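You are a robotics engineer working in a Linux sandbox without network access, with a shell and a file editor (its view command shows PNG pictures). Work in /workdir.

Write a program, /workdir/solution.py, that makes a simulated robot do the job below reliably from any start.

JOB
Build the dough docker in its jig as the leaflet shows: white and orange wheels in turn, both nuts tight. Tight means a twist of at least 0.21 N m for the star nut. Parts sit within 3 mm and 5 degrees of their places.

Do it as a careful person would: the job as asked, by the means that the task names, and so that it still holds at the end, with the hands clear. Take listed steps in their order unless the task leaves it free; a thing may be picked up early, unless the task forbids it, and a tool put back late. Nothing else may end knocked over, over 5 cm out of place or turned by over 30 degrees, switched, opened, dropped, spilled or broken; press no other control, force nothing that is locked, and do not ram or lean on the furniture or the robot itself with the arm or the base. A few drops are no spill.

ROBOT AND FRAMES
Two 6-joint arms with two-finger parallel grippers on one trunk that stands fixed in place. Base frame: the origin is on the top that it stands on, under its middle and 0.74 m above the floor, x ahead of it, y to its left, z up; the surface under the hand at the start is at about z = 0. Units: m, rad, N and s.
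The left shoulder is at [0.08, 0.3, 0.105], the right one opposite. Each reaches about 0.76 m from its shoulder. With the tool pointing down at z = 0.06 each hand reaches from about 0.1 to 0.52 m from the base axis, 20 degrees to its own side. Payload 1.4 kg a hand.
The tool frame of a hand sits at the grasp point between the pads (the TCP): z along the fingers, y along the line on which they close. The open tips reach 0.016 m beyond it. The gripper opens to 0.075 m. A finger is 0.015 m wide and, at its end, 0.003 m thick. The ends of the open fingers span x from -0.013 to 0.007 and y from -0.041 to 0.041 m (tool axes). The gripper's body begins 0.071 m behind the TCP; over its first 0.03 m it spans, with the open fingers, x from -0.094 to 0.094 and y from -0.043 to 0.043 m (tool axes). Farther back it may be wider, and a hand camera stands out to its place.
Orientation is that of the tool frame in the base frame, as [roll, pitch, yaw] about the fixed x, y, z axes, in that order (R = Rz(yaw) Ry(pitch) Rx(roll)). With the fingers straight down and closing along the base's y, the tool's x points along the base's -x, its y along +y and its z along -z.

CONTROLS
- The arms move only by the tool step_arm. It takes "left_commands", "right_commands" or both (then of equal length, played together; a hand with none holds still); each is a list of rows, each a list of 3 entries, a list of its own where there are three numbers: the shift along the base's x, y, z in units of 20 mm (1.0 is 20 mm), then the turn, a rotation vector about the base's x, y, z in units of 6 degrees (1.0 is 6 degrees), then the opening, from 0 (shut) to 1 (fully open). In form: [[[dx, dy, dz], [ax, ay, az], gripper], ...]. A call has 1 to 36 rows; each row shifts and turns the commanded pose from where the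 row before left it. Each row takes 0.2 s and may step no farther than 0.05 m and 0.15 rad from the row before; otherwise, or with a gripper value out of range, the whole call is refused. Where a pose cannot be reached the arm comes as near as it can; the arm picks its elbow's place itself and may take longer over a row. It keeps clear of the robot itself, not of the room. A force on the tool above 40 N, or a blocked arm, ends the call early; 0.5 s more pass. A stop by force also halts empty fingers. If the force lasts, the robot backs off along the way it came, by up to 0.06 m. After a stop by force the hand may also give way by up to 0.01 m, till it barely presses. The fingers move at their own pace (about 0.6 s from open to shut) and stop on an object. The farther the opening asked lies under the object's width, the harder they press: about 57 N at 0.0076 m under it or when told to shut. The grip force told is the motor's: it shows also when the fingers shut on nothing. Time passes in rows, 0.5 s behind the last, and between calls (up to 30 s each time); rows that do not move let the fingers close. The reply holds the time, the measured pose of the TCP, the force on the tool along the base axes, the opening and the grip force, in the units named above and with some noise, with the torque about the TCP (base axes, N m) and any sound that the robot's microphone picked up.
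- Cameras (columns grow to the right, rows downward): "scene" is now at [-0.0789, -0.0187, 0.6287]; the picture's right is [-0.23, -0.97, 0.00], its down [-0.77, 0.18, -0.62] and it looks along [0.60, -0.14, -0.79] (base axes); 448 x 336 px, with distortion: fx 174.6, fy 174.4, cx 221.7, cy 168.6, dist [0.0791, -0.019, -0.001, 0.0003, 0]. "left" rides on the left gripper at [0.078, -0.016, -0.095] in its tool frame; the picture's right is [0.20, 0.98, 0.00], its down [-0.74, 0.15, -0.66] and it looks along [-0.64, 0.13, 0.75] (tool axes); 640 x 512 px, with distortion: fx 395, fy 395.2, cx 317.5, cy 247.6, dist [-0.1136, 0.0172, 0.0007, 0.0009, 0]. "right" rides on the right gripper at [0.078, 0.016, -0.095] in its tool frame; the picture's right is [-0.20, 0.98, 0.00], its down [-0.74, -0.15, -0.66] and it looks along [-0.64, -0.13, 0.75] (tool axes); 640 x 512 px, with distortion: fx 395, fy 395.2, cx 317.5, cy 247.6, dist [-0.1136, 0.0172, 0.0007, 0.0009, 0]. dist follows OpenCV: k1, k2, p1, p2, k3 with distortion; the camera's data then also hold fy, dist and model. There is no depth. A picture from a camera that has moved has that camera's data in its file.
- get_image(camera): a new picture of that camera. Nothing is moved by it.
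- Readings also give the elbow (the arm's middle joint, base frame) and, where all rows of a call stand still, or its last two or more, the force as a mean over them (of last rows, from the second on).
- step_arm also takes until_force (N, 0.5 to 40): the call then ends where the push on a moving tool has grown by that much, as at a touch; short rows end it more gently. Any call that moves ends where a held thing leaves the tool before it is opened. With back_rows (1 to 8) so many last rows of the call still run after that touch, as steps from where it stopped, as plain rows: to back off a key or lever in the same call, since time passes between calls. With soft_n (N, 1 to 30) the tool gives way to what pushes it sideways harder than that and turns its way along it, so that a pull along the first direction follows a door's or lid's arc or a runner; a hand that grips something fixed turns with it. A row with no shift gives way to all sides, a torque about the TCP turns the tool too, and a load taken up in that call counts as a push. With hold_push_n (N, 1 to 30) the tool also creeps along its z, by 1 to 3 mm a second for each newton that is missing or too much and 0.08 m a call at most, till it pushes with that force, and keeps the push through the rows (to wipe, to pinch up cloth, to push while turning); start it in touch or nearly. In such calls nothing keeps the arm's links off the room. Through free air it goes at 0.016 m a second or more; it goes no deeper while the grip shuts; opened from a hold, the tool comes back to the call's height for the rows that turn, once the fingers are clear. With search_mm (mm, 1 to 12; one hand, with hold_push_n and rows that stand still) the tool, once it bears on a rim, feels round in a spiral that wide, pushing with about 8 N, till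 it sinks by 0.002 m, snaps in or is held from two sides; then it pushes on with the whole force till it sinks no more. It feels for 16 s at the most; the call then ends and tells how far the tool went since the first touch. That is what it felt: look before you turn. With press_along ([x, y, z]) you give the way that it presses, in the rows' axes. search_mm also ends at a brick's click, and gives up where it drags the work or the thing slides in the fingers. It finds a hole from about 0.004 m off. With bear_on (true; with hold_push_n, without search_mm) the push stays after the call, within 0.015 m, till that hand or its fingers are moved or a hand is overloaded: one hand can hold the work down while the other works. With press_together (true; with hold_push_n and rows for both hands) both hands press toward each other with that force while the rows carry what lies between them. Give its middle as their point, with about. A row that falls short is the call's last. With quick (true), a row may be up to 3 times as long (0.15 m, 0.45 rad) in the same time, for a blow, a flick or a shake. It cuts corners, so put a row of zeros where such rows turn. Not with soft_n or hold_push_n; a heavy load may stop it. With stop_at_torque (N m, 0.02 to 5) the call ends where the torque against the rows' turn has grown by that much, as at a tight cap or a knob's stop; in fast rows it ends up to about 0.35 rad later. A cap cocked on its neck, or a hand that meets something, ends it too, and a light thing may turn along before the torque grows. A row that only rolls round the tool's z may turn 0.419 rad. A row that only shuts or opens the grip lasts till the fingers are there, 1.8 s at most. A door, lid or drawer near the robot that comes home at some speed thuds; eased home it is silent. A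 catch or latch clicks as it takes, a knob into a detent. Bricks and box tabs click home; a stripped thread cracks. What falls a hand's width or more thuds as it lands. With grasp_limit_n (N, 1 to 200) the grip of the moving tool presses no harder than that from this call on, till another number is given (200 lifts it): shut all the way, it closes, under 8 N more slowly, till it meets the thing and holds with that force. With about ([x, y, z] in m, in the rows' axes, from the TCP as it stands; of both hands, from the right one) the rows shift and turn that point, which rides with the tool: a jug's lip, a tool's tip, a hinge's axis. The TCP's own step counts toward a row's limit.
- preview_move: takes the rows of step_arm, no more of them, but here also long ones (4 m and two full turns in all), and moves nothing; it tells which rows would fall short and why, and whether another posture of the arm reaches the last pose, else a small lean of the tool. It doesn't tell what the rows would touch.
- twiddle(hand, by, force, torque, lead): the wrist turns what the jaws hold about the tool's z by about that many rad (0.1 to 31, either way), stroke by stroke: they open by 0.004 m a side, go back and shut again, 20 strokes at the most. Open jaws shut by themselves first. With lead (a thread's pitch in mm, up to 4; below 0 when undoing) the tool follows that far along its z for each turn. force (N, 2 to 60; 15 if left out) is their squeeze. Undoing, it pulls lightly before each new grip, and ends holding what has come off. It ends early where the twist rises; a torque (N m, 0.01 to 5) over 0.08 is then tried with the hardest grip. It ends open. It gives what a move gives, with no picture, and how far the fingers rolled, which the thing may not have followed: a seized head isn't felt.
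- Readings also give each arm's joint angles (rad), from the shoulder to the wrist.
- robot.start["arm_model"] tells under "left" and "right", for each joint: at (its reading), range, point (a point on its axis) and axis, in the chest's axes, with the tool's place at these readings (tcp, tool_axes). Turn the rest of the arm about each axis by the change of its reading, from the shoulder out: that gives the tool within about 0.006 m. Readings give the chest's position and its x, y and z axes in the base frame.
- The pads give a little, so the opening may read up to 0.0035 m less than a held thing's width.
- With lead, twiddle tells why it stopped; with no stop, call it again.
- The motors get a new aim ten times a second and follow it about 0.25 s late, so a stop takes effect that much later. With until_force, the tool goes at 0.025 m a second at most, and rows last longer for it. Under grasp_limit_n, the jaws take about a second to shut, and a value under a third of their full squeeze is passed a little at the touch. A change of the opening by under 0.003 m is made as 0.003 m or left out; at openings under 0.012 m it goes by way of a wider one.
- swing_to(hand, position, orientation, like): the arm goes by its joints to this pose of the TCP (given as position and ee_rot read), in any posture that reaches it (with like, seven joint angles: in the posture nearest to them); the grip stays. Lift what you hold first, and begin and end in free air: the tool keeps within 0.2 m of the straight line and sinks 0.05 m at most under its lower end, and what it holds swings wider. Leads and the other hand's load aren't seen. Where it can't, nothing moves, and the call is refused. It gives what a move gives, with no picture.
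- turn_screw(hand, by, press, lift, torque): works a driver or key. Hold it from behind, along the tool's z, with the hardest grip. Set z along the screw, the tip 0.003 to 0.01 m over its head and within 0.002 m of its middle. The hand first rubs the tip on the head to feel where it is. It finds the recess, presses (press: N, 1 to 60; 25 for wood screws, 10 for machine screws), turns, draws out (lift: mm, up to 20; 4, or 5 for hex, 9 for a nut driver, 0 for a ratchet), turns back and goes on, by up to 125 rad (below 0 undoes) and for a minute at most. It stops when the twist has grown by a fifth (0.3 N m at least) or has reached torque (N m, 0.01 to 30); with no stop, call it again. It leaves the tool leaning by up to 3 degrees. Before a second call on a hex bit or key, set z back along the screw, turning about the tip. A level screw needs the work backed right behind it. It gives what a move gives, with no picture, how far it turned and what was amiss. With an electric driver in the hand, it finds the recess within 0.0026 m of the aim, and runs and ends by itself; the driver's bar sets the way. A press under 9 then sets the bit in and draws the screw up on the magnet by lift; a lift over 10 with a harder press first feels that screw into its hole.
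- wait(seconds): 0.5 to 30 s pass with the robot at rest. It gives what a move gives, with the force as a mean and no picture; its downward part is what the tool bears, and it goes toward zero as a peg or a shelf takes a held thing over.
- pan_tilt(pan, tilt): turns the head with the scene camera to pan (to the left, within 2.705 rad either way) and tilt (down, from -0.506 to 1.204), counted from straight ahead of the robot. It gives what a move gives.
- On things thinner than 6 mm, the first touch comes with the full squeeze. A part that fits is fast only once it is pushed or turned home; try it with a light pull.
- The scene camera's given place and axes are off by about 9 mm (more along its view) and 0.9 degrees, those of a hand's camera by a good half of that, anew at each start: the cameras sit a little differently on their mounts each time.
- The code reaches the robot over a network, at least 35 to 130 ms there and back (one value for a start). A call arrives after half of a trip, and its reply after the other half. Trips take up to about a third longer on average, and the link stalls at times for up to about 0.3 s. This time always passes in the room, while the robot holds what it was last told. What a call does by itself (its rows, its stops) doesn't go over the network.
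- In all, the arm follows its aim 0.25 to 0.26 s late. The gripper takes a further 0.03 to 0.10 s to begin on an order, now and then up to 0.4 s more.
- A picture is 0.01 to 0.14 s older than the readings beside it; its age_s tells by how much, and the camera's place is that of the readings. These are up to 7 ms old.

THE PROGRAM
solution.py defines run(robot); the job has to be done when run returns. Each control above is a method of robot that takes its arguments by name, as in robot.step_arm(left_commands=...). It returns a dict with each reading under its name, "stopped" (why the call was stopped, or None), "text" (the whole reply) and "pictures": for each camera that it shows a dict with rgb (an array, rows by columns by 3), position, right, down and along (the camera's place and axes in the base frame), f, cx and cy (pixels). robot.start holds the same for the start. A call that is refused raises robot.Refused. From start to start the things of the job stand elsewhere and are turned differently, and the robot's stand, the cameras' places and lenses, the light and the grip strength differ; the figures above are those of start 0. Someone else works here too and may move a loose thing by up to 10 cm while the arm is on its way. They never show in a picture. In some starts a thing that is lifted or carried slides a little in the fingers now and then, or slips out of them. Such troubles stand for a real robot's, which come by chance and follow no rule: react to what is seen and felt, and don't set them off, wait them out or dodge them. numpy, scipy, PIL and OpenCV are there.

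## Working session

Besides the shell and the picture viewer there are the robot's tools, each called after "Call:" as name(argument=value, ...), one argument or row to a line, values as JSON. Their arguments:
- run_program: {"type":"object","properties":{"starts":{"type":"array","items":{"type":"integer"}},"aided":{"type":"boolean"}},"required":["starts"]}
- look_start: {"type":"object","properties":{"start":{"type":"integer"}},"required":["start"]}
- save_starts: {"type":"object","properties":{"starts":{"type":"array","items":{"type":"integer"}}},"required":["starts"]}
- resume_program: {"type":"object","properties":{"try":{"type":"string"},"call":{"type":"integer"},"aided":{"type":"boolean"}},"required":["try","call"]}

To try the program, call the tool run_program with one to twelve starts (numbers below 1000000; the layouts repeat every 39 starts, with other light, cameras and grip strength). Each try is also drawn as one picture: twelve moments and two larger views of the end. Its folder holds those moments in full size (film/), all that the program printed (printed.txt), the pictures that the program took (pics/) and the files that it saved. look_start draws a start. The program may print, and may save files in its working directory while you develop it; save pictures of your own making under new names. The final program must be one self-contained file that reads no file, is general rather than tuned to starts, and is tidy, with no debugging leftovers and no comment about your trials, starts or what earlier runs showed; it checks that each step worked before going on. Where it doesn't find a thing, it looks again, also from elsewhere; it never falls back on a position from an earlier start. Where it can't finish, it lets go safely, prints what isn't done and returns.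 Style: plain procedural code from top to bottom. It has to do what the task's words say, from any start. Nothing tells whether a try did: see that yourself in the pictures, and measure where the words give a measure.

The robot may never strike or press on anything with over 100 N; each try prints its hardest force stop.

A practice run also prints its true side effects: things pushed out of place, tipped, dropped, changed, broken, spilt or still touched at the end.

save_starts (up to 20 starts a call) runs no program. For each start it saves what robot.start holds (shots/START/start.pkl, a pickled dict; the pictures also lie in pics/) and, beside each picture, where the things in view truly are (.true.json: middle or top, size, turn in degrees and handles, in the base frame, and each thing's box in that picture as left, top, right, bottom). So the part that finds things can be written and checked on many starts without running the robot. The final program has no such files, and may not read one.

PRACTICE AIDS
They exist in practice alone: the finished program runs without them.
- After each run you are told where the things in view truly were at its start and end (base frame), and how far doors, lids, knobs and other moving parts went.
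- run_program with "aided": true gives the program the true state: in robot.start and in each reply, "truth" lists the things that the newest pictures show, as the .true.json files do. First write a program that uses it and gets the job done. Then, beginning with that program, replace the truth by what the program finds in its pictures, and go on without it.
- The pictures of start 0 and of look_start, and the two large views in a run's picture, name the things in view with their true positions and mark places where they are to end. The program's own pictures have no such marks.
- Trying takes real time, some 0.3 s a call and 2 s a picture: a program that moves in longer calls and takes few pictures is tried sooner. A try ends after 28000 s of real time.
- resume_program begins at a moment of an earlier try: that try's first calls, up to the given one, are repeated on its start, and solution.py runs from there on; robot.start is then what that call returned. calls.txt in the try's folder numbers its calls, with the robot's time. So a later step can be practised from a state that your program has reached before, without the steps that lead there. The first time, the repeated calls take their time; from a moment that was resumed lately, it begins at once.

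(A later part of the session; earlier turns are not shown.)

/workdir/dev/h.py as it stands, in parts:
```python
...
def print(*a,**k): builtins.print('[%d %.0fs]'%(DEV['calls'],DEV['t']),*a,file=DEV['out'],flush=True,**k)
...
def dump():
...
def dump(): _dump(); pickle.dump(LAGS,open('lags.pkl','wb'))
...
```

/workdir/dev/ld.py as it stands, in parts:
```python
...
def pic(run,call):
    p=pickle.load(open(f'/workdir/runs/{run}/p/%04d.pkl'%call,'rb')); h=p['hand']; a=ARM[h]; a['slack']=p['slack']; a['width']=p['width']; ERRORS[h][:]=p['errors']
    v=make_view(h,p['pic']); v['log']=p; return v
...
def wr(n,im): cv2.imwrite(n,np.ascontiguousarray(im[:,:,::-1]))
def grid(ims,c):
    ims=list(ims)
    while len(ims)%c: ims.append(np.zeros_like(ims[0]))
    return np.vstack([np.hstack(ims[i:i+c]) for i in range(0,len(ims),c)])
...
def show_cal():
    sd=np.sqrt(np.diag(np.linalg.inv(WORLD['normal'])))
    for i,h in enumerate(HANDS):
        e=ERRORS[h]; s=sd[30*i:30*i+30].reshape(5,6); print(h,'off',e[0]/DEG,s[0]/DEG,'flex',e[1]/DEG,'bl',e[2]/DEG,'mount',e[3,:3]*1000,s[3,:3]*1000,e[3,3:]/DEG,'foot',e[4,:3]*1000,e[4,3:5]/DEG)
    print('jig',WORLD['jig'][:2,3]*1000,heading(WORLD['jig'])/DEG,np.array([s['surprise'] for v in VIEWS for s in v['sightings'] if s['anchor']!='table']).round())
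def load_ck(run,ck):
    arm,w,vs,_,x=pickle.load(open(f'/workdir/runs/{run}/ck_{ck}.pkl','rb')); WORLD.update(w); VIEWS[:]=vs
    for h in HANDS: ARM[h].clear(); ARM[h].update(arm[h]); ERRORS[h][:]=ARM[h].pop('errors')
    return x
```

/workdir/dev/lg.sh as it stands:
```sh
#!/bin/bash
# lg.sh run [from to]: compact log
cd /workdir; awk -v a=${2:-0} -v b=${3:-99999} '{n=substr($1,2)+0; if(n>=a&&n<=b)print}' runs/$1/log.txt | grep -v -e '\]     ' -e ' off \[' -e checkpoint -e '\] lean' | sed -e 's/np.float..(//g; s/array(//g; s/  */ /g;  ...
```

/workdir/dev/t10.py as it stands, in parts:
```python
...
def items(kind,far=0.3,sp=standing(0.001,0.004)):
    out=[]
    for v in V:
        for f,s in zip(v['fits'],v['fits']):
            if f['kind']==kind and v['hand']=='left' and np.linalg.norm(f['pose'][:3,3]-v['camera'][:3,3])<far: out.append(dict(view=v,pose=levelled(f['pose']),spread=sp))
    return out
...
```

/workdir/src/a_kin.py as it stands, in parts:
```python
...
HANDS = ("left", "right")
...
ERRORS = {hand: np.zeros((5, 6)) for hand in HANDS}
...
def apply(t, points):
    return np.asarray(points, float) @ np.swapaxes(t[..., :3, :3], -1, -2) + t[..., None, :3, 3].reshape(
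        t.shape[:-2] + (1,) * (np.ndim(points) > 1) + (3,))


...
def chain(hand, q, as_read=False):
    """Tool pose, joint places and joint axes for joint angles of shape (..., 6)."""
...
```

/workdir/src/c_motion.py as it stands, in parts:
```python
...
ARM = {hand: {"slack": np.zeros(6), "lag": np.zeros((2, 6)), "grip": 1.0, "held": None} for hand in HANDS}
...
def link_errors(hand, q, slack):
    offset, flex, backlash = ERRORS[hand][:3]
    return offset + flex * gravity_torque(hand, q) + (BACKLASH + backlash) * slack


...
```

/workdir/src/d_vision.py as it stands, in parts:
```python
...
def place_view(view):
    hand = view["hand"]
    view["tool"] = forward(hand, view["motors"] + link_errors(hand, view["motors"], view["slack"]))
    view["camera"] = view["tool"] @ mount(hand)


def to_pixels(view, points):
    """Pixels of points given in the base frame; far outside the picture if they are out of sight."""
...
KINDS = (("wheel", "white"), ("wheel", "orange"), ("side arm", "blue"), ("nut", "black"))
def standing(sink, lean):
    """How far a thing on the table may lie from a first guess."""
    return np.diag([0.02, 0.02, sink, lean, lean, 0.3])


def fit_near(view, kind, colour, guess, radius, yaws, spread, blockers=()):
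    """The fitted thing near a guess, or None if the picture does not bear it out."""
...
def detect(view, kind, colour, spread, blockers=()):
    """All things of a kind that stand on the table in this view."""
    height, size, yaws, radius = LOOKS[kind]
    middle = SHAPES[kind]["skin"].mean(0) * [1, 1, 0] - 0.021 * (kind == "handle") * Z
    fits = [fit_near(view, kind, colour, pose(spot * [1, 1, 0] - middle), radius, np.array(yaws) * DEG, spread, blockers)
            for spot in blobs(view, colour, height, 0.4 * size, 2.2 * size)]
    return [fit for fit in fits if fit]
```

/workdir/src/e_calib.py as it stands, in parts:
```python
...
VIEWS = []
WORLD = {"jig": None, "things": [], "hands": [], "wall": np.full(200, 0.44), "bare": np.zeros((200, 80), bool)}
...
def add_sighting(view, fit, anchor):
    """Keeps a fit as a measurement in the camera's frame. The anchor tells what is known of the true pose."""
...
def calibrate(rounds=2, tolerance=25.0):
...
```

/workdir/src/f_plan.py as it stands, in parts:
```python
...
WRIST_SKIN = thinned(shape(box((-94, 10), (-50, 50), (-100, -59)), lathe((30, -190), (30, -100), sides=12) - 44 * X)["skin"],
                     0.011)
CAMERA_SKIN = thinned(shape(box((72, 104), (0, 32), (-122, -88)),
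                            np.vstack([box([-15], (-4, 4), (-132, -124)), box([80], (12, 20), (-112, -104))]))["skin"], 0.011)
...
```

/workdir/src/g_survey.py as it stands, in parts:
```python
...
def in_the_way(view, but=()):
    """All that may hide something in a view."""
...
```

Call:
run_program(
  starts=[34],
)

```text
start 34: the program ran to its end; ended at 105 s after 28 calls; force stops 0; side effects: none; picture: runs/024_start34/film.png
truly, at the start (base frame, m): long bolt middle [0.291, -0.215, 0.083], turned -89.0 degrees; side arm middle [0.327, -0.081, 0.004], turned -92.0 degrees; long bolt middle [0.336, -0.214, 0.083], turned -89.0 degrees; side arm middle [0.154, -0.152, 0.004], turned 134.0 degrees; pin wheel middle [0.192, 0.016, 0.011], turned 139.0 degrees; pin wheel middle [0.207, 0.117, 0.011], turned 101.0 degrees; pin wheel middle [0.261, 0.249, 0.011], turned -100.0 degrees; pin wheel middle [0.439, 0.147, 0.011], turned -144.0 degrees; pin wheel middle [0.461, -0.061, 0.011], turned 61.0 degrees; docker handle middle [0.448, -0.213, 0.078], turned -91.0 degrees; star nut middle [0.183, 0.21, 0.008], turned 162.0 degrees; star nut middle [0.223, -0.063, 0.008], turned -142.0 degrees; bolt rack middle [0.351, -0.213, 0.035], turned -89.0 degrees; hopper middle [0.39, -0.415, 0.023], turned -90.0 degrees; burr housing middle [0.27, -0.4, 0.019], turned -90.0 degrees; bridge middle [0.48, -0.485, 0.005], turned -90.0 degrees
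truly, at the end (base frame, m): long bolt middle [0.291, -0.214, 0.083], turned -89.0 degrees; side arm middle [0.327, -0.081, 0.004], turned -92.0 degrees; long bolt middle [0.336, -0.213, 0.083], turned -89.0 degrees; side arm middle [0.154, -0.152, 0.004], turned 134.0 degrees; pin wheel middle [0.192, 0.016, 0.011], turned 139.0 degrees; pin wheel middle [0.207, 0.117, 0.011], turned 101.0 degrees; pin wheel middle [0.261, 0.249, 0.011], turned -100.0 degrees; pin wheel middle [0.439, 0.147, 0.011], turned -144.0 degrees; pin wheel middle [0.461, -0.061, 0.011], turned 61.0 degrees; docker handle middle [0.448, -0.213, 0.078], turned -91.0 degrees; star nut middle [0.183, 0.21, 0.008], turned 162.0 degrees; star nut middle [0.223, -0.063, 0.008], turned -142.0 degrees
calls 28 sim 105 real 56 cpu 3 MB 352
```

```bash
cd /workdir; cat > dev/t38.py <<'E'
exec(open('/workdir/dev/ld.py').read())
load_ck('022_start34',127); E={h:ERRORS[h].copy() for h in HANDS}
ims=[]
for c,q in pickle.load(open('runs/024_start34/arm.pkl','rb')):
    v=pic('024_start34',c); ERRORS['right'][:]=E['right']; place_view(v)
    q=q+link_errors('left',q,0)
    t,p,ax=chain('left',q); s=1.5; im=cv2.resize(v['rgb'],None,fx=s,fy=s,interpolation=cv2.INTER_CUBIC); im=(255*(im/255.)**0.6).astype(np.uint8)
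    P=lambda x:(to_pixels(v,np.atleast_2d(x))*s).round().astype(int)
    for u in P(apply(t,np.vstack([WRIST_SKIN[::3],CAMERA_SKIN[::2]*[1,-1,1]]))): cv2.circle(im,tuple(u),1,(0,255,0),-1)
    for i in (1,2,3): cv2.line(im,tuple(P(p[i])[0]),tuple(P(p[i+1])[0]),(255,0,0),1)
    for i,col in ((3,(255,255,0)),(4,(0,255,255)),(5,(255,0,255))):
        for k in range(-8,9): cv2.circle(im,tuple(P(p[i]+ax[i]*k/100)[0]),3 if k%4==0 else 2,col if k>=0 else tuple(x//2 for x in col),-1)
    if (v['camera'][2,1]>0): im=im[::-1,::-1]
    ims.append(im[:,100:860])
wr('dev/m.png',cv2.resize(grid(ims,3),None,fx=0.8,fy=0.8))
E
python3 dev/t38.py
```

```text
(no output)
```

View /workdir/dev/m.png

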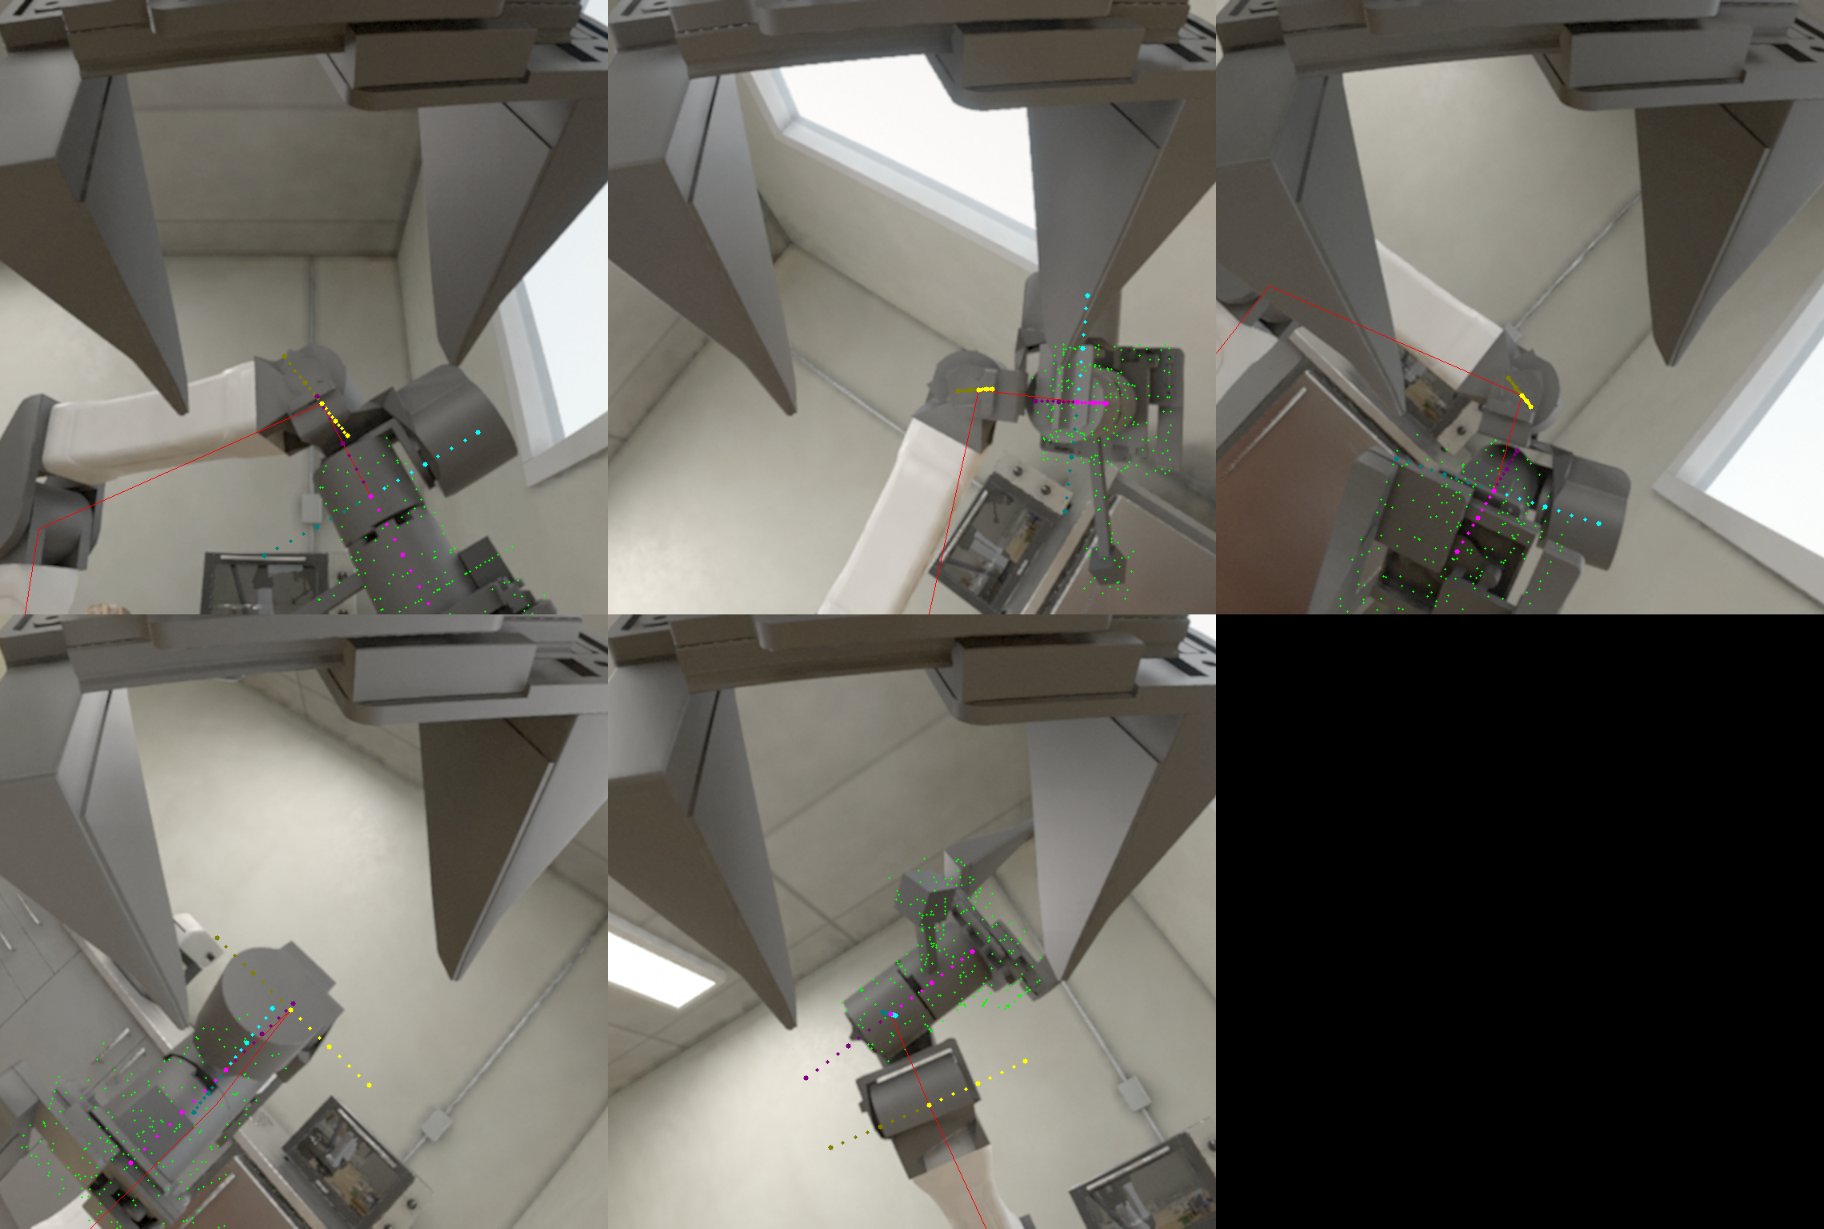

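```bash
cd /workdir && cat > dev/moved.py <<'E'
import pickle,glob,sys,numpy as np
# moved.py run [names]: when did things move (by truth)
run=sys.argv[1]; names=sys.argv[2].split(',') if len(sys.argv)>2 else ['']; known={}
for f in sorted(glob.glob(f'/workdir/runs/{run}/p/*.pkl')):
    p=pickle.load(open(f,'rb'))
    for t in p['truth'] or []:
        if not any(n in t['name'] for n in names): continue
        c=np.r_[np.array(t['centre'])*1000,t['yaw']/3,t['tilt']/3]; K=known.setdefault(t['name'],[])
        if all(np.abs(c-k).max()>2.5 for k in K):
            K.append(c)
            if p['call']>int(sys.argv[3] if len(sys.argv)>3 else 60): print(p['call'],t['name'],c[:3].astype(int).tolist(),t['yaw'],t['tilt'],end=' | ')
print()
E
W=120; for s in 39 41; do echo == $s; dev/lg.sh 023_start$s 60 | grep -v -e "at grip" -e "\] over" -e tips -e touch -e pocket | cut -c1-110; done
```

```text
== 39
[114] jig [371.06 -75.42] -1.44 [5. 2. 2. 1. 3. 5. 2. 3. 7. 7. 2. 2. 1. 5. 2. 4. 9. 1. 1. 1. 50. 4. 1. 5. 1. 6
[114] STEP bolt None 0 cost 0.7 right (-0.0), 16.0))
[118] located bolt (0.75, [0.01, 0.02, 0.34, -0.34, 0.83, -0.]))
[123] in hand 0.58 0.64 [1.48 0.95 1.93 0.44 -0.99 0.58]
[126] in hand 0.75 0.75 [-0.03 -0.13 -0.02 -0.04 -0.01 -1.02]
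[131] pushed 0.8 [0.32 -1.88 8.46] [-4.8 -1. -0.2 0.09 0.07 -0.03]
[132] pushed 1.4 [0.17 -1.75 5.57] [-3.7 -1.7 -1.2 0.05 0.11 -0.02]
[133] pushed 2.0 [0.43 -1.88 3.67] [1.2 2.6 2.7 0.08 0.26 -0.03]
[134] bolt in [-0.04 -0.69 2.34 0.34 -0.15 0.12] [3.3 2.3 4.7 -0.02 0.07 0.08]
[138] inspect bolt 1 [-0.71 -0.34 -0.17]
[141] inspect bolt 2 [-0.43 -1.13 0.62]
[141] STEP bolt None 0 cost 0.6 right (-31.0), 16.0))
[146] located bolt (0.63, [0.02, 0.01, 0.05, -0.04, 0.86, 0.]))
[154] in hand 0.69 0.69 [0.38 1.45 1.09 0.78 -0.41 -0.54]
[157] in hand 0.70 0.70 [-0.23 -0.25 0.24 -0.29 -0.08 -1.43]
[162] pushed 0.8 [0.75 0.34 3.46] [-2. -3.2 -2.8 -0.1 0.01 0.06]
[163] bolt in [0.25 0.98 1.43 0.03 -0.34 -0.21] [2.2 1.6 4.9 -0.03 0. -0.01]
[167] inspect bolt 1 [0.77 -0.28 0.14]
[170] inspect bolt 2 [-0.1 -1.45 1.13]
[170] STEP side arm blue 0 cost 4.8 right (179.0), 24.0))
[174] located side arm (0.87, [-2.31, 0.62, 1.4 , 0. , 0.18, -0.36]))
[181] in hand 0.83 0.83 [0.87 -0.21 -0.08 0.09 0.25 -0.22]
[184] in hand 0.79 0.79 [0.78 -0.18 0.56 -0.1 -0.3 -0.21]
[190] entered [0.84 0.56 -7.45 -0.14 -0.17 -0.08] [2.9 2.1 1.1 -0.02 0.03 0.07]
[195] inspect side arm (0.92, [0.09, 0.13, 0.71, 1.6 , -0.25, 0.63]))
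[198] inspect side arm (0.78, [-0.77, -0.95, 2.23, -0.35, -0.19, 0.3]))
[198] STEP wheel white 0 cost 2.6 right (35.0), 27.0))
[203] located wheel (0.73, [1.52, 1.72, 3.42, 0.28, -0.16, 0.03]))
[209] in hand 0.71 0.71 [-0.2 -0.04 -0.23 -0.09 -0.28 -0.1]
[212] in hand 0.68 0.68 [-0.57 -0.4 0.23 -0.09 0.37 0.06]
[215] entered [-0.54 -0.25 -8.79 -0.22 0.36 0.11] [2.6 1.6 3.2 -0.01 0.06 0.05]
[220] inspect wheel (0.95, [-1.43, -0.88, 0.87, 0.3 , 0.48, 0.13]))
[223] inspect wheel (0.96, [-1.32, 1.66, 2.59, 0.71, 0.2 , -0.16]))
[223] STEP wheel orange 0 cost 1.4 right (-37.0), 27.0))
[228] located wheel (0.83, [0.19, -2.83, 2.67, 0.17, -0.22, -0.39]))
[234] in hand 0.87 0.87 [-0.22 0.33 0.83 0. -0.31 -0.5]
[237] in hand 0.84 0.84 [-0.26 0.15 0.12 0.2 0.18 0.]
[243] entered [-1.38 0.35 -8.43 0.19 0.17 0.22] [2.3 1.9 2. -0.03 0.08 0.08]
[248] inspect wheel (0.83, [-0.63, 0.59, -0.87, -0.29, 0.13, 71.08]))
[251] inspect wheel (0.84, [-1.13, 0.43, 1.29, 0. , -0.16, 71.26]))
[251] STEP wheel white 0 cost 0.7 right (-0.0), 27.0))
[256] located wheel (0.75, [-1.47, 0.62, 3.22, 0.25, -0.19, 0.12]))
[265] in hand 0.71 0.71 [-0.92 -0.02 1.41 -0.51 -0.47 -1.65]
[268] in hand 0.66 0.66 [-0.15 -0.02 0.02 0.09 0.18 0.26]
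[273] entered [-0.5 0.21 -7.4 0.12 0.25 0.09] [2.1 1.6 1.9 0. 0.06 0.04]
[278] inspect wheel (0.83, [0.72, -2.29, -0.16, 0.47, 0.31, 34.13]))
[281] inspect wheel (0.91, [-0.35, 1.3 , 2.17, 0.25, -0.27, 34.89]))
[281] move aside wheel [0.43 0.22] 0.17 left [0.32 0.36]
[286] located wheel (0.76, [-3.26, -5.38, 0.1 , -0.02, 0.09, 0.27]))
[288] located wheel (0.78, [0. , 0.25, 0.44, -0.07, -0.08, 0.02]))
[294] in hand 0.81 0.81 [0.01 -0.15 -0.65 0.05 -0.17 0.09]
[297] !! heard: thud
[298] !! heard: thud
[298] STEP wheel orange 0 cost 0.8 left (35.0), 27.0))
[302] located wheel None
[302] look around
[414] found 12
[414] STEP wheel orange 1 cost inf None None
[414] look around
[526] found 12
[526] STEP wheel orange 2 cost inf None None
[526] look around
[638] found 12
== 41
[64] jig [369.69 434.] -0.07 [2. 2. 6. 3. 3. 3. 4. 5. 8. 2. 5. 3. 3. 6. 3.]
[64] move aside wheel [0.12 0.39] 1.02 left [0.14 0.56]
[67] located wheel (0.8, [-3.09, 1.23, 1.3 , -0.04, -0.1 , -0.15]))
[69] cut short: 
[72] move aside nut [0.39 -0.43] inf left False
[72] STEP bolt None 0 cost 0.9 left (-31.0), 16.0))
[75] located bolt (0.76, [0. , -0.06, 0.17, 0.33, 1.3 , -0.]))
[81] in hand 0.70 0.70 [1.07 1. 1.78 -0.13 -0.61 -0.41]
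[84] in hand 0.72 0.72 [0.27 -0.05 -0.39 0.02 0.38 -0.55]
[89] pushed 0.8 [-0.88 0.1 6.45] [-4. -3.1 -1.3 -0.01 0.05 0.04]
[90] pushed 1.4 [0.37 -0.26 4.75] [-4.5 -4.2 -1.2 -0.16 0.13 0.06]
[91] bolt in [-1.2 0.44 0.61 -0.15 0.3 -0.07] [2.9 1.4 4.9 -0.13 0.08 -0.05]
[95] inspect bolt 1 [-0.41 0.77 -0.28]
[97] inspect bolt 2 [-1.58 0.37 1.73]
[97] STEP bolt None 0 cost 0.8 left (-46.0), 16.0))
[101] located bolt (0.78, [0.03, -0.03, 0.35, 0.42, 1.3 , -0.]))
[107] in hand 0.71 0.71 [1.72 0.93 1.99 -0.17 -0.79 -0.63]
[110] in hand 0.75 0.75 [0.23 -0.1 -0.41 0.28 0.44 -0.33]
[114] pushed 0.8 [0.55 -0.13 4.39] [-4.7 -4.4 -1.6 -0.07 0.08 -0.06]
[115] bolt in [-0.21 1.25 0.09 -0.07 0.37 -0.18] [2.6 1.9 4.1 -0.12 0.04 -0.08]
[119] inspect bolt 1 [-0.79 1.85 -0.34]
[122] inspect bolt 2 [-1.09 1.34 -0.61]
[122] STEP side arm blue 0 cost 4.7 left (-0.0), 24.0))
[126] located side arm (0.86, [2.14, -0.1 , 1.74, 0.01, -0.2 , 0.16]))
[135] in hand 0.66 0.66 [0.01 0.66 0.18 0.14 0.41 0.62]
[138] in hand 0.81 0.81 [0.22 0.12 -0.19 0.18 -0.19 -0.16]
[142] entered [1.49 0.76 2.37 0.75 -2.06 -0.18] [2.4 2. 6.9 -0.07 0.27 -0.04]
[145] in hand 0.79 0.79 [-0. 0.06 0.06 0.09 0.11 -0.03]
[151] entered [3.44 2.25 0.6 0.93 -2.1 -0.29] [1.3 1.5 4.3 -0.08 0. -0.01]
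[154] in hand 0.80 0.80 [0.08 0.07 -0.08 0.06 -0.05 -0.13]
[157] entered [-0.46 0.21 2.09 0.42 -1.12 0.03] [1.8 1.5 7.2 -0.09 0.31 -0.03]
[160] in hand 0.81 0.81 [-0.12 -0.01 0.12 0.04 0.11 -0.01]
[166] entered [-0.72 0.49 2.5 0.53 -1.45 0.22] [3. 0.9 6.4 -0.13 0.31 0.03]
[169] in hand 0.78 0.78 [0.07 0.05 -0. -0.02 0.03 -0.08]
[173] entered [1.39 0.94 2.32 0.79 -1.51 -0.28] [2.2 1.3 6.1 -0.07 0.24 0.04]
[178] look around
[232] found 12
[232] STEP side arm blue 1 cost 5.0 left (-0.0), 24.0))
[235] located side arm (0.87, [1.12, -0.43, 1.72, -0. , -0.2 , -0.05]))
[241] in hand 0.66 0.76 [0.55 1.33 -0.66 -0.08 0.49 -0.57]
[244] in hand 0.81 0.81 [-0.39 -0.01 0.05 0.14 -0.32 0.03]
[250] entered [0.17 0.49 1.64 0.66 -1.45 -0.05] [3.6 0.9 6.2 -0.03 0.26 -0.01]
[253] in hand 0.84 0.84 [-0. -0.03 0.1 0.2 0.11 0.06]
[256] entered [2.22 0.41 0.33 0.7 -1.94 -0.06] [2.4 0.7 5.3 -0.02 0.06 -0.04]
[259] in hand 0.79 0.79 [-0.16 -0.09 0.13 -0.07 0.14 0.07]
[262] entered [0.47 0.24 2.17 0.76 -1.56 -0.09] [2.6 0.6 6.8 -0.07 0.29 -0.01]
[265] in hand 0.79 0.79 [0.03 0.02 -0.02 -0.05 0.01 0.02]
[268] entered [-0.24 -0.08 2.2 0.71 -1.62 0.1] [2.7 0.9 6.6 -0.1 0.31 0.]
[271] in hand 0.83 0.83 [-0.05 -0.03 0.11 0.01 0.1 0.03]
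[275] entered [-0.43 0.29 1.97 0.81 -1.51 -0.05] [2.6 0.9 6.1 -0.01 0.3 0.01]
[280] look around
[307] found 13
[307] STEP side arm blue 2 cost 5.0 left (-0.0), 29.0))
[311] located side arm (0.78, [1.51, 2.9 , 2.12, -0. , -0.33, -0.34]))
[320] in hand 0.85 0.85 [0.08 0.79 0.85 -0.19 0.09 0.29]
[323] in hand 0.87 0.87 [0.6 0.13 -0.24 -0.18 -0.11 -0.14]
[329] entered [1.86 1.22 -0.4 0.46 -1.28 0.06] [1.3 1.8 2.7 -0.07 0. -0.02]
[332] in hand 0.91 0.91 [0.45 0.02 -0.13 -0.03 -0.1 -0.11]
[338] entered [-0.43 -0.01 -6.91 -0.16 0.15 -0.02] [2.2 2.2 1.5 -0.06 0.04 -0.07]
[343] inspect side arm (0.89, [-0.83, 2.1 , 0.02, 0. , 0.02, 0.21]))
[345] inspect side arm (0.91, [0.37, -0.09, 0.96, -0.28, -0.04, -0.34]))
[345] STEP wheel white 0 cost 2.5 left (-37.0), 27.0))
[349] located wheel (0.74, [1.43, -4.15, 2.18, -0.07, -0.23, -0.16]))
[355] in hand 0.73 0.73 [0.14 1.27 0.84 0.07 0.03 -0.03]
[358] in hand 0.76 0.76 [-0.02 0. 0.02 -0.01 -0.11 0.11]
[364] entered [4.91 -3.9 -0.6 -1.48 -1.43 0.09] [1.3 1.3 4.1 -0.04 0.01 -0.05]
[367] in hand 0.78 0.78 [0.06 -0.04 -0.02 -0.02 -0.06 -0.07]
[373] entered [-0.34 0.9 -7.68 0.12 0.14 -0.15] [2.2 1.7 3.2 -0.05 0.08 -0.03]
[379] inspect wheel (0.96, [-0.6 , -0.19, 1.39, 0.18, 0.12, 74.3]))
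[383] inspect wheel (0.93, [-1.94, 1.23, 0.19, -0.27, -0.13, 74.45]))
[383] STEP wheel orange 0 cost 1.4 left (35.0), 27.0))
[387] located wheel (0.83, [-1.03, -0.74, 3.01, 0.28, -0.06, -0.03]))
[396] in hand 0.88 0.88 [-0.04 1.42 -0.04 -0.03 0.08 0.44]
[399] in hand 0.90 0.90 [-0.06 -0.06 0.06 0. -0.03 0.03]
[405] entered [3.44 2.48 -0.77 0.66 -1.52 0.13] [2.3 0.9 4.1 -0.06 0. -0.02]
[408] in hand 0.89 0.89 [0.02 0.01 -0. -0.01 -0.04 -0.1]
[414] entered [-0.89 0.13 -8.11 -0.21 0.25 0.09] [2.3 1.3 3. -0.03 0.05 -0.01]
[419] inspect wheel (0.84, [-0.19, 2.88, -1.24, 0.07, 0.27, 0.89]))
[422] inspect wheel None
[422] STEP wheel white 0 cost 1.2 left (35.0), 34.0))
[426] located wheel (0.79, [-0.26, -0.98, 3.83, 0.22, -0.29, 0.15]))
[433] in hand 0.77 0.77 [0.01 1.16 1.45 -0.04 -0.3 -0.39]
[436] in hand 0.72 0.72 [-0. 0.06 -0.09 -0.04 0.09 0.18]
[441] entered [0.01 -0.38 -8.8 -0.23 -0.28 -0.07] [2.3 3.5 1.3 -0.05 0.01 -0.05]
[447] inspect wheel (0.85, [0.08, 0.82, 0.85, 0.01, 0.44, -35.94]))
[450] inspect wheel (0.86, [0.45, -0.23, 0.76, 0.1 , 0.03, -36.59]))
[450] STEP wheel orange 0 cost 0.6 left (-37.0), 27.0))
[454] located wheel (0.81, [0.83, 0.93, 1.73, -0.05, -0.09, 0.06]))
[459] in hand 0.87 0.87 [0.8 0.85 0.37 0.09 -0.15 -0.05]
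[462] in hand 0.89 0.89 [0.22 -0.14 -0.21 0.05 0.06 -0.01]
[467] entered [-0.55 0.44 -7.9 0.16 0.18 0.03] [2.2 0.9 2.7 -0.04 0.04 0.01]
[472] inspect wheel (0.86, [-0.82, 0.74, 0.02, -0.15, 0.25, 71.77]))
[475] inspect wheel (0.87, [-2.19, 2.01, -0.33, 0.58, -0.05, 71.57]))
[475] move aside wheel [0.12 0.39] 1.01 left [0.14 0.56]
[479] located wheel (0.83, [-3.23, -0.03, 1.22, -0.07, 0.12, -0.23]))
[481] cut short: 
[484] STEP wheel white 0 cost inf None None
[484] look around
[538] found 12
[538] STEP wheel white 1 cost inf None None
[538] look around
[592] found 12
[592] STEP wheel white 2 cost inf None None
[592] look around
[646] found 12
```

```bash
cd /workdir
cat > dev/t39.py <<'E'
exec(open('/workdir/dev/ld.py').read())
import re
NAMES={'pin wheel':'wheel','side arm':'side arm','star nut':'nut'}
def first_ck(run): return min(int(f.split('_')[-1][:-4]) for f in glob.glob(f'/workdir/runs/{run}/ck_*.pkl'))
for run in sys.argv[1:]:
    log=open(f'runs/{run}/log.txt').read()
    load_ck(run,first_ck(run)); things=WORLD['things']; WORLD['things']=[]
    E0={h:ERRORS[h].copy() for h in HANDS}; n0=len(VIEWS); rows=[]
    for c,what in re.findall(r'\[(\d+) \d+s\] (located (?:wheel|side|nut)|pocket|inspect)',log):
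        v=pic(run,int(c)); spread=standing(0.01,0.03); got=[]
        for kind,col in KINDS:
            for f in detect(v,kind,col,spread,in_the_way(v,['jig'])):
                d=np.linalg.norm(f['pose'][:3,3]-v['camera'][:3,3])
                if abs(f['pose'][2,3])<0.01 and f['score']>0.65 and d<0.3 and np.linalg.norm(f['pose'][:2,3]-WORLD['jig'][:2,3])>0.08: add_sighting(v,f,'table'); got.append((kind[0],d))
        f=fit_near(v,'jig','brown',WORLD['jig'],0.006,[0],standing(0.006,0.02),in_the_way(v,['jig']))
        if f and f['score']>0.7 and f['count']>60: add_sighting(v,f,'jig'); got.append(('J',0))
        v.pop('rgb'); rows.append((c,what,v,got))
    def table():
        out=[]
        for c,what,v,got in rows:
            place_view(v); out.append([(v['camera']@s['seen'])[2,3]*1000 for s in v['sightings']])
        return out
    a=table(); WORLD['things']=things; show_cal(); calibrate(4); b=table(); show_cal()
    for (c,what,v,got),x,y in zip(rows,a,b):
        if got: print(c,what[:10],v['hand'][0],'q',v['motors'][1:].round(1),' '.join('%s%d:%.1f>%.1f'%(g[0],g[1]*1000,i,j) for g,i,j in zip(got,x,y)))
E
python3 dev/t39.py 023_start41 | cut -c1-330
```

```text
left off [-0.91  0.75  0.45  0.09  2.63  2.6 ] [1.86 0.15 0.42 0.14 0.04 0.47] flex [ 0.03 -0.    0.01 -0.57 -0.14  0.01] bl [-0.04  0.   -0.02 -0.    0.01 -0.  ] mount [-1.1  -2.65  1.87] [1.06 0.46 0.55] [0.32 0.29 0.52] foot [ 0.01 -0.   -0.57] [-0.05 -1.51]
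right off [0. 0. 0. 0. 0. 0.] [2. 2. 2. 2. 2. 2.] flex [0. 0. 0. 0. 0. 0.] bl [0. 0. 0. 0. 0. 0.] mount [0. 0. 0.] [4. 4. 4.] [0. 0. 0.] foot [0. 0. 0.] [0. 0.]Traceback (most recent call last):
  File "/workdir/dev/t39.py", line 23, in <module>
    a=table(); WORLD['things']=things; show_cal(); calibrate(4); b=table(); show_cal()
                                       ~~~~~~~~^^
  File "<string>", line 51, in show_cal
KeyError: 'surprise'
```

```bash
cd /workdir && sed -i "s/s\['surprise'\] for/s.get('surprise',-1) for/; s/        e=ERRORS\[h\]; s=sd/        if not ERRORS[h].any(): continue\n        e=ERRORS[h]; s=sd/" dev/ld.py && python3 dev/t39.py 023_start41 | cut -c1-300
```

```text
left off [-0.91  0.75  0.45  0.09  2.63  2.6 ] [1.86 0.15 0.42 0.14 0.04 0.47] flex [ 0.03 -0.    0.01 -0.57 -0.14  0.01] bl [-0.04  0.   -0.02 -0.    0.01 -0.  ] mount [-1.1  -2.65  1.87] [1.06 0.46 0.55] [0.32 0.29 0.52] foot [ 0.01 -0.   -0.57] [-0.05 -1.51]
jig [369.69 434.  ] -0.07513084850275466 [ 2.  2.  6.  3.  3.  3.  4.  5.  8.  2.  5.  3.  3.  6.  3. -1. -1. -1. -1. -1. -1. -1. -1. -1. -1. -1. -1. -1. -1.]
left off [-2.48  1.    0.17  0.02  2.63  2.73] [1.66 0.1  0.23 0.09 0.03 0.47] flex [-0.   -0.01 -0.05 -0.62 -1.11 -0.07] bl [-0.04 -0.01 -0.04 -0.01 -0.05 -0.03] mount [-1.34 -3.43  0.34] [1.03 0.25 0.32] [0.57 0.34 0.58] foot [ 0.05  0.   -1.54] [-0.   -1.87]
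jig [372.78 425.79] -1.6779221966009537 [ 4.  3.  3.  2.  2. 11.  6.  8.  8.  6.  2. 14. 10.  4.  2.  4.  3. 16. 10. 10.  4.  4.  0.  4. 16. 28.  7.  7.  3.]
67 located wh l q [-0.4  0.9  1.2 -0.1 -0.7] w168:1.4>0.8 w194:1.0>0.5
84 pocket l q [ 0.3 -0.1  1.3  0.1 -0.7] n282:1.2>0.1 J0:0.8>-0.1
95 inspect l q [-0.2  0.7  1.2 -1.  -1.1] s291:0.8>1.0 J0:-0.7>-0.2
97 inspect l q [ 0.3  0.3  1.1 -1.3 -1.5] w292:-0.4>-0.2 J0:-0.8>-0.8
110 pocket l q [ 0.1  0.1  1.2  0.  -0.3] n264:1.3>0.3 J0:1.3>0.4
119 inspect l q [-0.2  0.6  1.4 -0.9 -0.7] w294:-0.3>-0.3 w289:-1.6>-1.3 J0:-1.2>-0.3
122 inspect l q [0.2 0.4 1.3 1.1 1.7] J0:0.2>0.0
126 located si l q [-0.3  0.8  0.9  0.4 -1.3] w224:1.4>-0.0 s133:2.0>0.9 J0:1.7>0.0
235 located si l q [-0.3  0.8  0.9  0.4 -1.3] w223:1.1>-0.2 s134:1.9>0.6 J0:1.8>0.1
343 inspect l q [-0.   0.9  1.4 -1.2 -0.6] w260:-0.5>0.2 s282:-0.9>-0.2 J0:-1.2>0.1
345 inspect l q [ 0.6 -0.1  1.4 -0.9 -1. ] w260:-1.1>-1.3 w290:0.3>-0.2
349 located wh l q [ 0.5  0.   0.7 -0.4  0.7] w151:2.2>0.1 w273:0.2>-2.3 J0:2.0>-0.2
379 inspect l q [ 0.   0.8  0.8 -1.4 -1.3] n272:1.5>1.5
383 inspect l q [0.2 0.5 1.1 1.1 1.8] J0:-0.6>-0.1
387 located wh l q [ 0.4  0.   0.6 -0.1  0.2] w146:3.0>-0.2
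419 inspect l q [-0.   0.8  1.4 -1.3 -0.4] J0:-1.8>-0.4
426 located wh l q [ 0.9 -0.6  0.7  0.1 -0.2] w142:3.9>1.0
447 inspect l q [ 0.3  0.3  1.5 -1.1 -1.2] n291:1.6>1.3 n281:0.9>0.6 J0:-0.8>-0.7
450 inspect l q [0.4 0.3 1.3 1.  1. ] w299:-0.5>-0.0 s258:1.0>1.3
454 located wh l q [-0.3  0.8  0.9 -0.5  1.2] w148:1.8>0.1 s227:1.2>-0.8 n196:1.7>0.2
472 inspect l q [-0.2  0.9  1.2 -1.2 -0.9] s299:-0.3>0.3 J0:-0.9>0.2
479 located wh l q [-0.4  0.9  1.2 -0.1 -0.7] w168:1.3>0.9
```

```bash
cd /workdir && cat > dev/t40.py <<'E'
exec(open('/workdir/dev/ld.py').read())
import re
cv2.setNumThreads(1)
for run in sys.argv[1:]:
    log=open(f'runs/{run}/log.txt').read(); cks=sorted(int(f.split('_')[-1][:-4]) for f in glob.glob(f'/workdir/runs/{run}/ck_*.pkl'))
    load_ck(run,cks[0]); out=list(VIEWS); E={h:ERRORS[h].copy() for h in HANDS}; jig=WORLD['jig']
    for c in sorted(set(map(int,re.findall(r'\[(\d+) \d+s\] (?:located|pocket|inspect|in hand)',log)))):
        load_ck(run,max([k for k in cks if k<=c] or cks[:1])); WORLD['things']=[t for t in WORLD['things'] if 'seat' in t]
        for h in HANDS: ARM[h]['held']=None
        v=pic(run,c); spread=standing(0.01,0.03); v['call']=c; v['held']=v['width']<0.034 and v['width']>0.003 and 'in hand' in log.split('[%d '%c)[1][:20]
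        T=[t for t in v['log']['truth'] or [] if t['centre'][2]<0.012 and t['tilt']==0]
        for kind,col in KINDS:
            for f in detect(v,kind,col,spread,in_the_way(v,['jig'])):
                d=np.linalg.norm(f['pose'][:3,3]-v['camera'][:3,3]); near=[t for t in T if np.linalg.norm(t['centre'][:2]-f['pose'][:2,3])<0.02]
                if near and abs(f['pose'][2,3])<0.01 and f['score']>0.65 and d<0.33: add_sighting(v,f,'table'); v['sightings'][-1].update(kind=kind,colour=col,true=near[0]['centre'])
        f=fit_near(v,'jig','brown',WORLD['jig'],0.006,[0],standing(0.006,0.02),in_the_way(v,['jig']))
        if f and f['score']>0.7 and f['count']>60: add_sighting(v,f,'jig')
        if v['sightings']: out.append({k:x for k,x in v.items() if k not in('rgb','colours','log')})
    pickle.dump((out,E,jig),open(f'runs/{run}/sight.pkl','wb')); print(run,len(out))
E
(OMP_NUM_THREADS=1 python3 dev/t40.py 023_start39 023_start40 023_start41 023_start49 > /tmp/a.log 2>&1 &) ; (OMP_NUM_THREADS=1 python3 dev/t40.py 023_start42 023_start44 023_start50 > /tmp/b.log 2>&1 &) ; for s in 39 40 42 50; do echo == $s; python3 dev/moved.py 023_start$s handle,hopper,burr,rack 40; done; dev/lg.sh 023_start42 | grep -e STEP -e aside -e around -e found -e None -e '!!' -e cut -e ROUTE| cut -c1-80 | tr '\n' ';'
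```

```text
== 39
248 docker handle [444, -373, 82] -92.0 13 | 248 bolt rack [347, -368, 41] -80.0 12 | 251 docker handle [440, -371, 78] -108.0 2 | 278 docker handle [439, -376, 80] -108.0 5 | 278 bolt rack [346, -363, 37] -80.0 3 | 
== 40
428 docker handle [421, -203, 139] -90.0 1 | 431 docker handle [427, 32, 227] -90.0 2 | 443 docker handle [425, 30, 82] -91.0 0 | 
== 42
138 docker handle [406, -255, 78] -155.0 2 | 213 burr housing [298, -400, 19] -86.0 0 | 241 ring burr [318, -860, 12] -90.0 0 | 
== 50
213 ring burr [318, -860, 12] -90.0 0 | 422 docker handle [408, -193, 140] -88.0 1 | 425 docker handle [428, 31, 229] -89.0 2 | 446 docker handle [425, 30, 82] -91.0 0 | 530 hopper [392, -421, 23] -88.0 0 | 637 docker handle [426, 29, 94] -91.0 1 | 647 docker handle [422, 40, 90] -107.0 20 | 
[115] move aside side arm [0.48 -0.12] 1.22 right [0.32 -0.36];[134] STEP bolt None 0 cost 1.2 right (59.0), 20.0));[165] STEP bolt None 0 cost 1.0 right (44.0), 16.0));[194] STEP side arm blue 0 cost 5.2 right (179.0), 36.0));[208] look around;[264] found 13;[264] STEP side arm blue 1 cost 5.2 left (179.0), 24.0));[323] look around;[379] found 13;[379] STEP side arm blue 2 cost 5.5 left (179.0), 36.0));[415] STEP wheel white 0 cost 2.5 left (-73.0), 27.0));[443] inspect wheel None;[443] STEP wheel orange 0 cost 1.4 left (-37.0), 27.0));[474] inspect wheel None;[474] STEP wheel white 0 cost 0.7 left (-144.0), 27.0));[501] STEP wheel orange 0 cost 0.5 left (-73.0), 22.0));[527] STEP wheel white 0 cost 0.7 left (-73.0), 27.0));[557] STEP handle blue 0 cost 2.6 left (-76.0), 50.0));[561] located handle None;[561] look around;[618] found 13;[618] STEP handle blue 1 cost 2.9 left (-76.0), 50.0));[623] located handle None;[623] look around;[680] found 13;[680] STEP handle blue 2 cost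 2.3 right (75.0), 45.0));[685] located handle None;[685] look around;[741] found 13;
```

```bash
cd /workdir && dev/lg.sh 023_start42 194 330 | cut -c1-110| head -24; echo; dev/lg.sh 023_start50 400 900 | grep -v -e "at grip" -e "\] over" -e "in hand" | cut -c1-110 | head -70
```

```text
[194] inspect bolt 2 [0.08 -0.6 1.76]
[194] STEP side arm blue 0 cost 5.2 right (179.0), 36.0))
[199] located side arm (0.78, [2.33, -0.12, 2.54, 0.14, 0.29, 0.62]))
[205] at grip [-25.22 -1.48 -6.23 0.72 -5.06 -0.12]
[208] look around
[264] found 13
[264] STEP side arm blue 1 cost 5.2 left (179.0), 24.0))
[268] located side arm (0.85, [-0.37, 0.25, 2.18, 0.08, 0.08, -0.18]))
[274] at grip [0.69 2.06 -0.38 -0.81 -0.29 -0.22]
[277] in hand 0.76 0.76 [-0.72 0.42 -0.42 -0.22 0.25 -0.91]
[281] in hand 0.79 0.79 [0.11 -0.06 -0.12 -0.07 -0.32 0.33]
[281] tips []
[286] over [-0.12 0.47 3.1 -0.13 0.44 0.48]
[287] entered [-0.95 0.95 2.32 1.07 1.19 0.28] [0.9 -2.1 3.1 0.09 0. 0.04]
[290] in hand 0.80 0.80 [0.31 -0.08 0.12 0.08 -0.06 0.35]
[290] tips [[-4.01 0.75 -0.04]]
[295] over [0.02 -0.48 2.74 -0.41 -0.25 0.29]
[296] entered [-1.53 1.83 2.27 0.92 0.8 0.17] [2.4 -2.7 4. 0.1 0.01 0.03]
[299] in hand 0.81 0.81 [0.13 -0.03 0.11 0.14 0.09 0.17]
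[299] tips []
[301] over [-0.1 0.57 3.03 -0.25 -0. -0.04]
[302] entered [-1.46 1.92 2.36 1.27 1.12 0.01] [1.1 -2.7 4.5 0.1 0.03 0.]
[305] in hand 0.81 0.81 [0.18 0.01 0.1 0.1 0.04 0.11]
[305] tips [[-0.03 -0.09 -0.]]

[403] inspect wheel (0.76, [1.51, 2.43, 0.1 , -0.26, 0.1 , -71.55]))
[406] inspect wheel (0.78, [-1.01, 1.25, 1.07, 0.23, 0.35, -72.]))
[406] STEP handle blue 0 cost 1.7 left (-91.0), 49.0))
[411] located handle (0.89, [3.93, 0.01, -0.01, -1.28, 1.46, 0.21]))
[413] located handle (0.91, [-1.09, -0.44, -0.06, -0.1 , -0.04, -0.22]))
[425] tips []
[431] entered [2.74 -6.16 0.93 -1.45 -1.09 -0.47] [2.1 -1.2 5. 0.01 0.09 0.06]
[434] tips []
[440] entered [0.22 0.08 -10.92 0.34 0.63 0.44] [3.1 -2. 2. 0.06 0.04 0.01]
[446] inspect handle (0.89, [-0.17, 0.7 , 0.38, -1.25, -0.32, -0.33]))
[449] inspect handle (0.73, [-4.6 , -1.57, 3.29, -0.47, 0.68, -0.81]))
[449] move aside side arm [0.27 -0.28] 0.22 right [0.32 -0.36]
[454] located side arm (0.85, [-2.7 , -0.72, 0.14, -0.03, 0.03, 0.13]))
[467] STEP side arm blue 0 cost 1.2 right (-0.0), 29.0))
[471] located side arm (0.79, [2.44, -1.34, 0.45, -0.12, -0.18, 3.12]))
[481] tips [[0.41 -1.31 0.84]]
[486] entered [1.17 1.9 -0.09 0.84 -0.69 -0.02] [1.8 4.3 4.4 -0.05 0.06 -0.05]
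[489] tips [[-1.44 0.25 -0.02]]
[495] entered [1.78 1.86 -0.03 0.66 -0.78 0.2] [2.1 4.6 4.3 -0.08 0.07 -0.04]
[498] tips [[-0.12 1.36 -0.]]
[502] entered [1.61 1.63 0.38 0.75 -0.83 0.04] [1.5 4.6 3.8 -0.05 0.07 -0.04]
[505] tips [[0.56 -1. 0.01]]
[511] entered [0.92 0.64 0.65 0.85 -0.81 0.17] [1.7 4.3 3.6 -0.06 0.06 -0.02]
[514] tips [[-0.24 0.93 -0.]]
[520] entered [1.05 1.66 0.46 0.89 -0.73 0.04] [2. 3.9 3.5 -0.06 0.07 -0.06]
[525] look around
[581] found 13
[581] STEP side arm blue 1 cost 2.1 right (-0.0), 36.0))
[585] located side arm (0.85, [1.34, 2.34, 0.74, -0.26, -0.28, 0.33]))
[597] tips [[0.16 -1.21 0.52]]
[603] entered [-0.01 0.33 -7.66 -0.04 0.13 -0.04] [1.6 3.8 2.2 -0.03 0.02 -0.03]
[608] inspect side arm (0.86, [0.23, -0.11, -1.29, 0.6 , -1.28, 1.24]))
[612] inspect side arm (0.82, [0.15, 1.06, 0.29, 0.06, -2.93, 1.61]))
[612] STEP nut black 0 cost 1.9 right (29.0), 27.0))
[616] located nut (0.95, [-1.61, 0.87, -0.55, 0.02, 0.06, -0.64]))
[628] tips [[-1.93 -0.96 -2.93]]
[634] entered [-0.47 -0.74 -3.26 0.12 -0.07 0.03] [2.7 3.5 3.8 -0.17 0.04 -0.01]
[637] tips []
[643] entered [0.11 1.29 -6.58 -0.07 0.11 -0.] [2.6 4.7 3.1 -0.09 0.02 0.06]
[647] inspect nut None
[650] inspect nut None
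[652] inspect nut None
[654] inspect nut None
[654] look around
[711] found 13
[711] STEP nut black 1 cost 2.2 right (29.0), 27.0))
[716] located nut (0.95, [-0.41, 0.11, 1.14, -0.03, -0.03, 0.25]))
[726] tips []
[730] entered [0.47 0.29 -6.8 -0.16 0.12 -0.08] [3.8 3.7 2.1 -0.02 0.04 0.08]
[734] inspect nut None
[737] inspect nut None
[739] inspect nut None
[741] inspect nut None
[741] look around
[798] found 13
[798] STEP nut black 2 cost 4.7 left (-91.0), 27.0))
[803] located nut (0.73, [1.36, -0.56, -4.05, 0.05, 0.02, -0.38]))
[815] tips []
[819] entered [-0.35 0.24 -8.93 0.29 -0. -0.45] [2.6 -3.6 1.8 0.06 0.03 0.09]
[820] !! heard: thud
[823] inspect nut None
[825] inspect nut None
[828] inspect nut None
[830] inspect nut None
[830] look around
[887] found 13
```

View /workdir/runs/023_start50/film.png

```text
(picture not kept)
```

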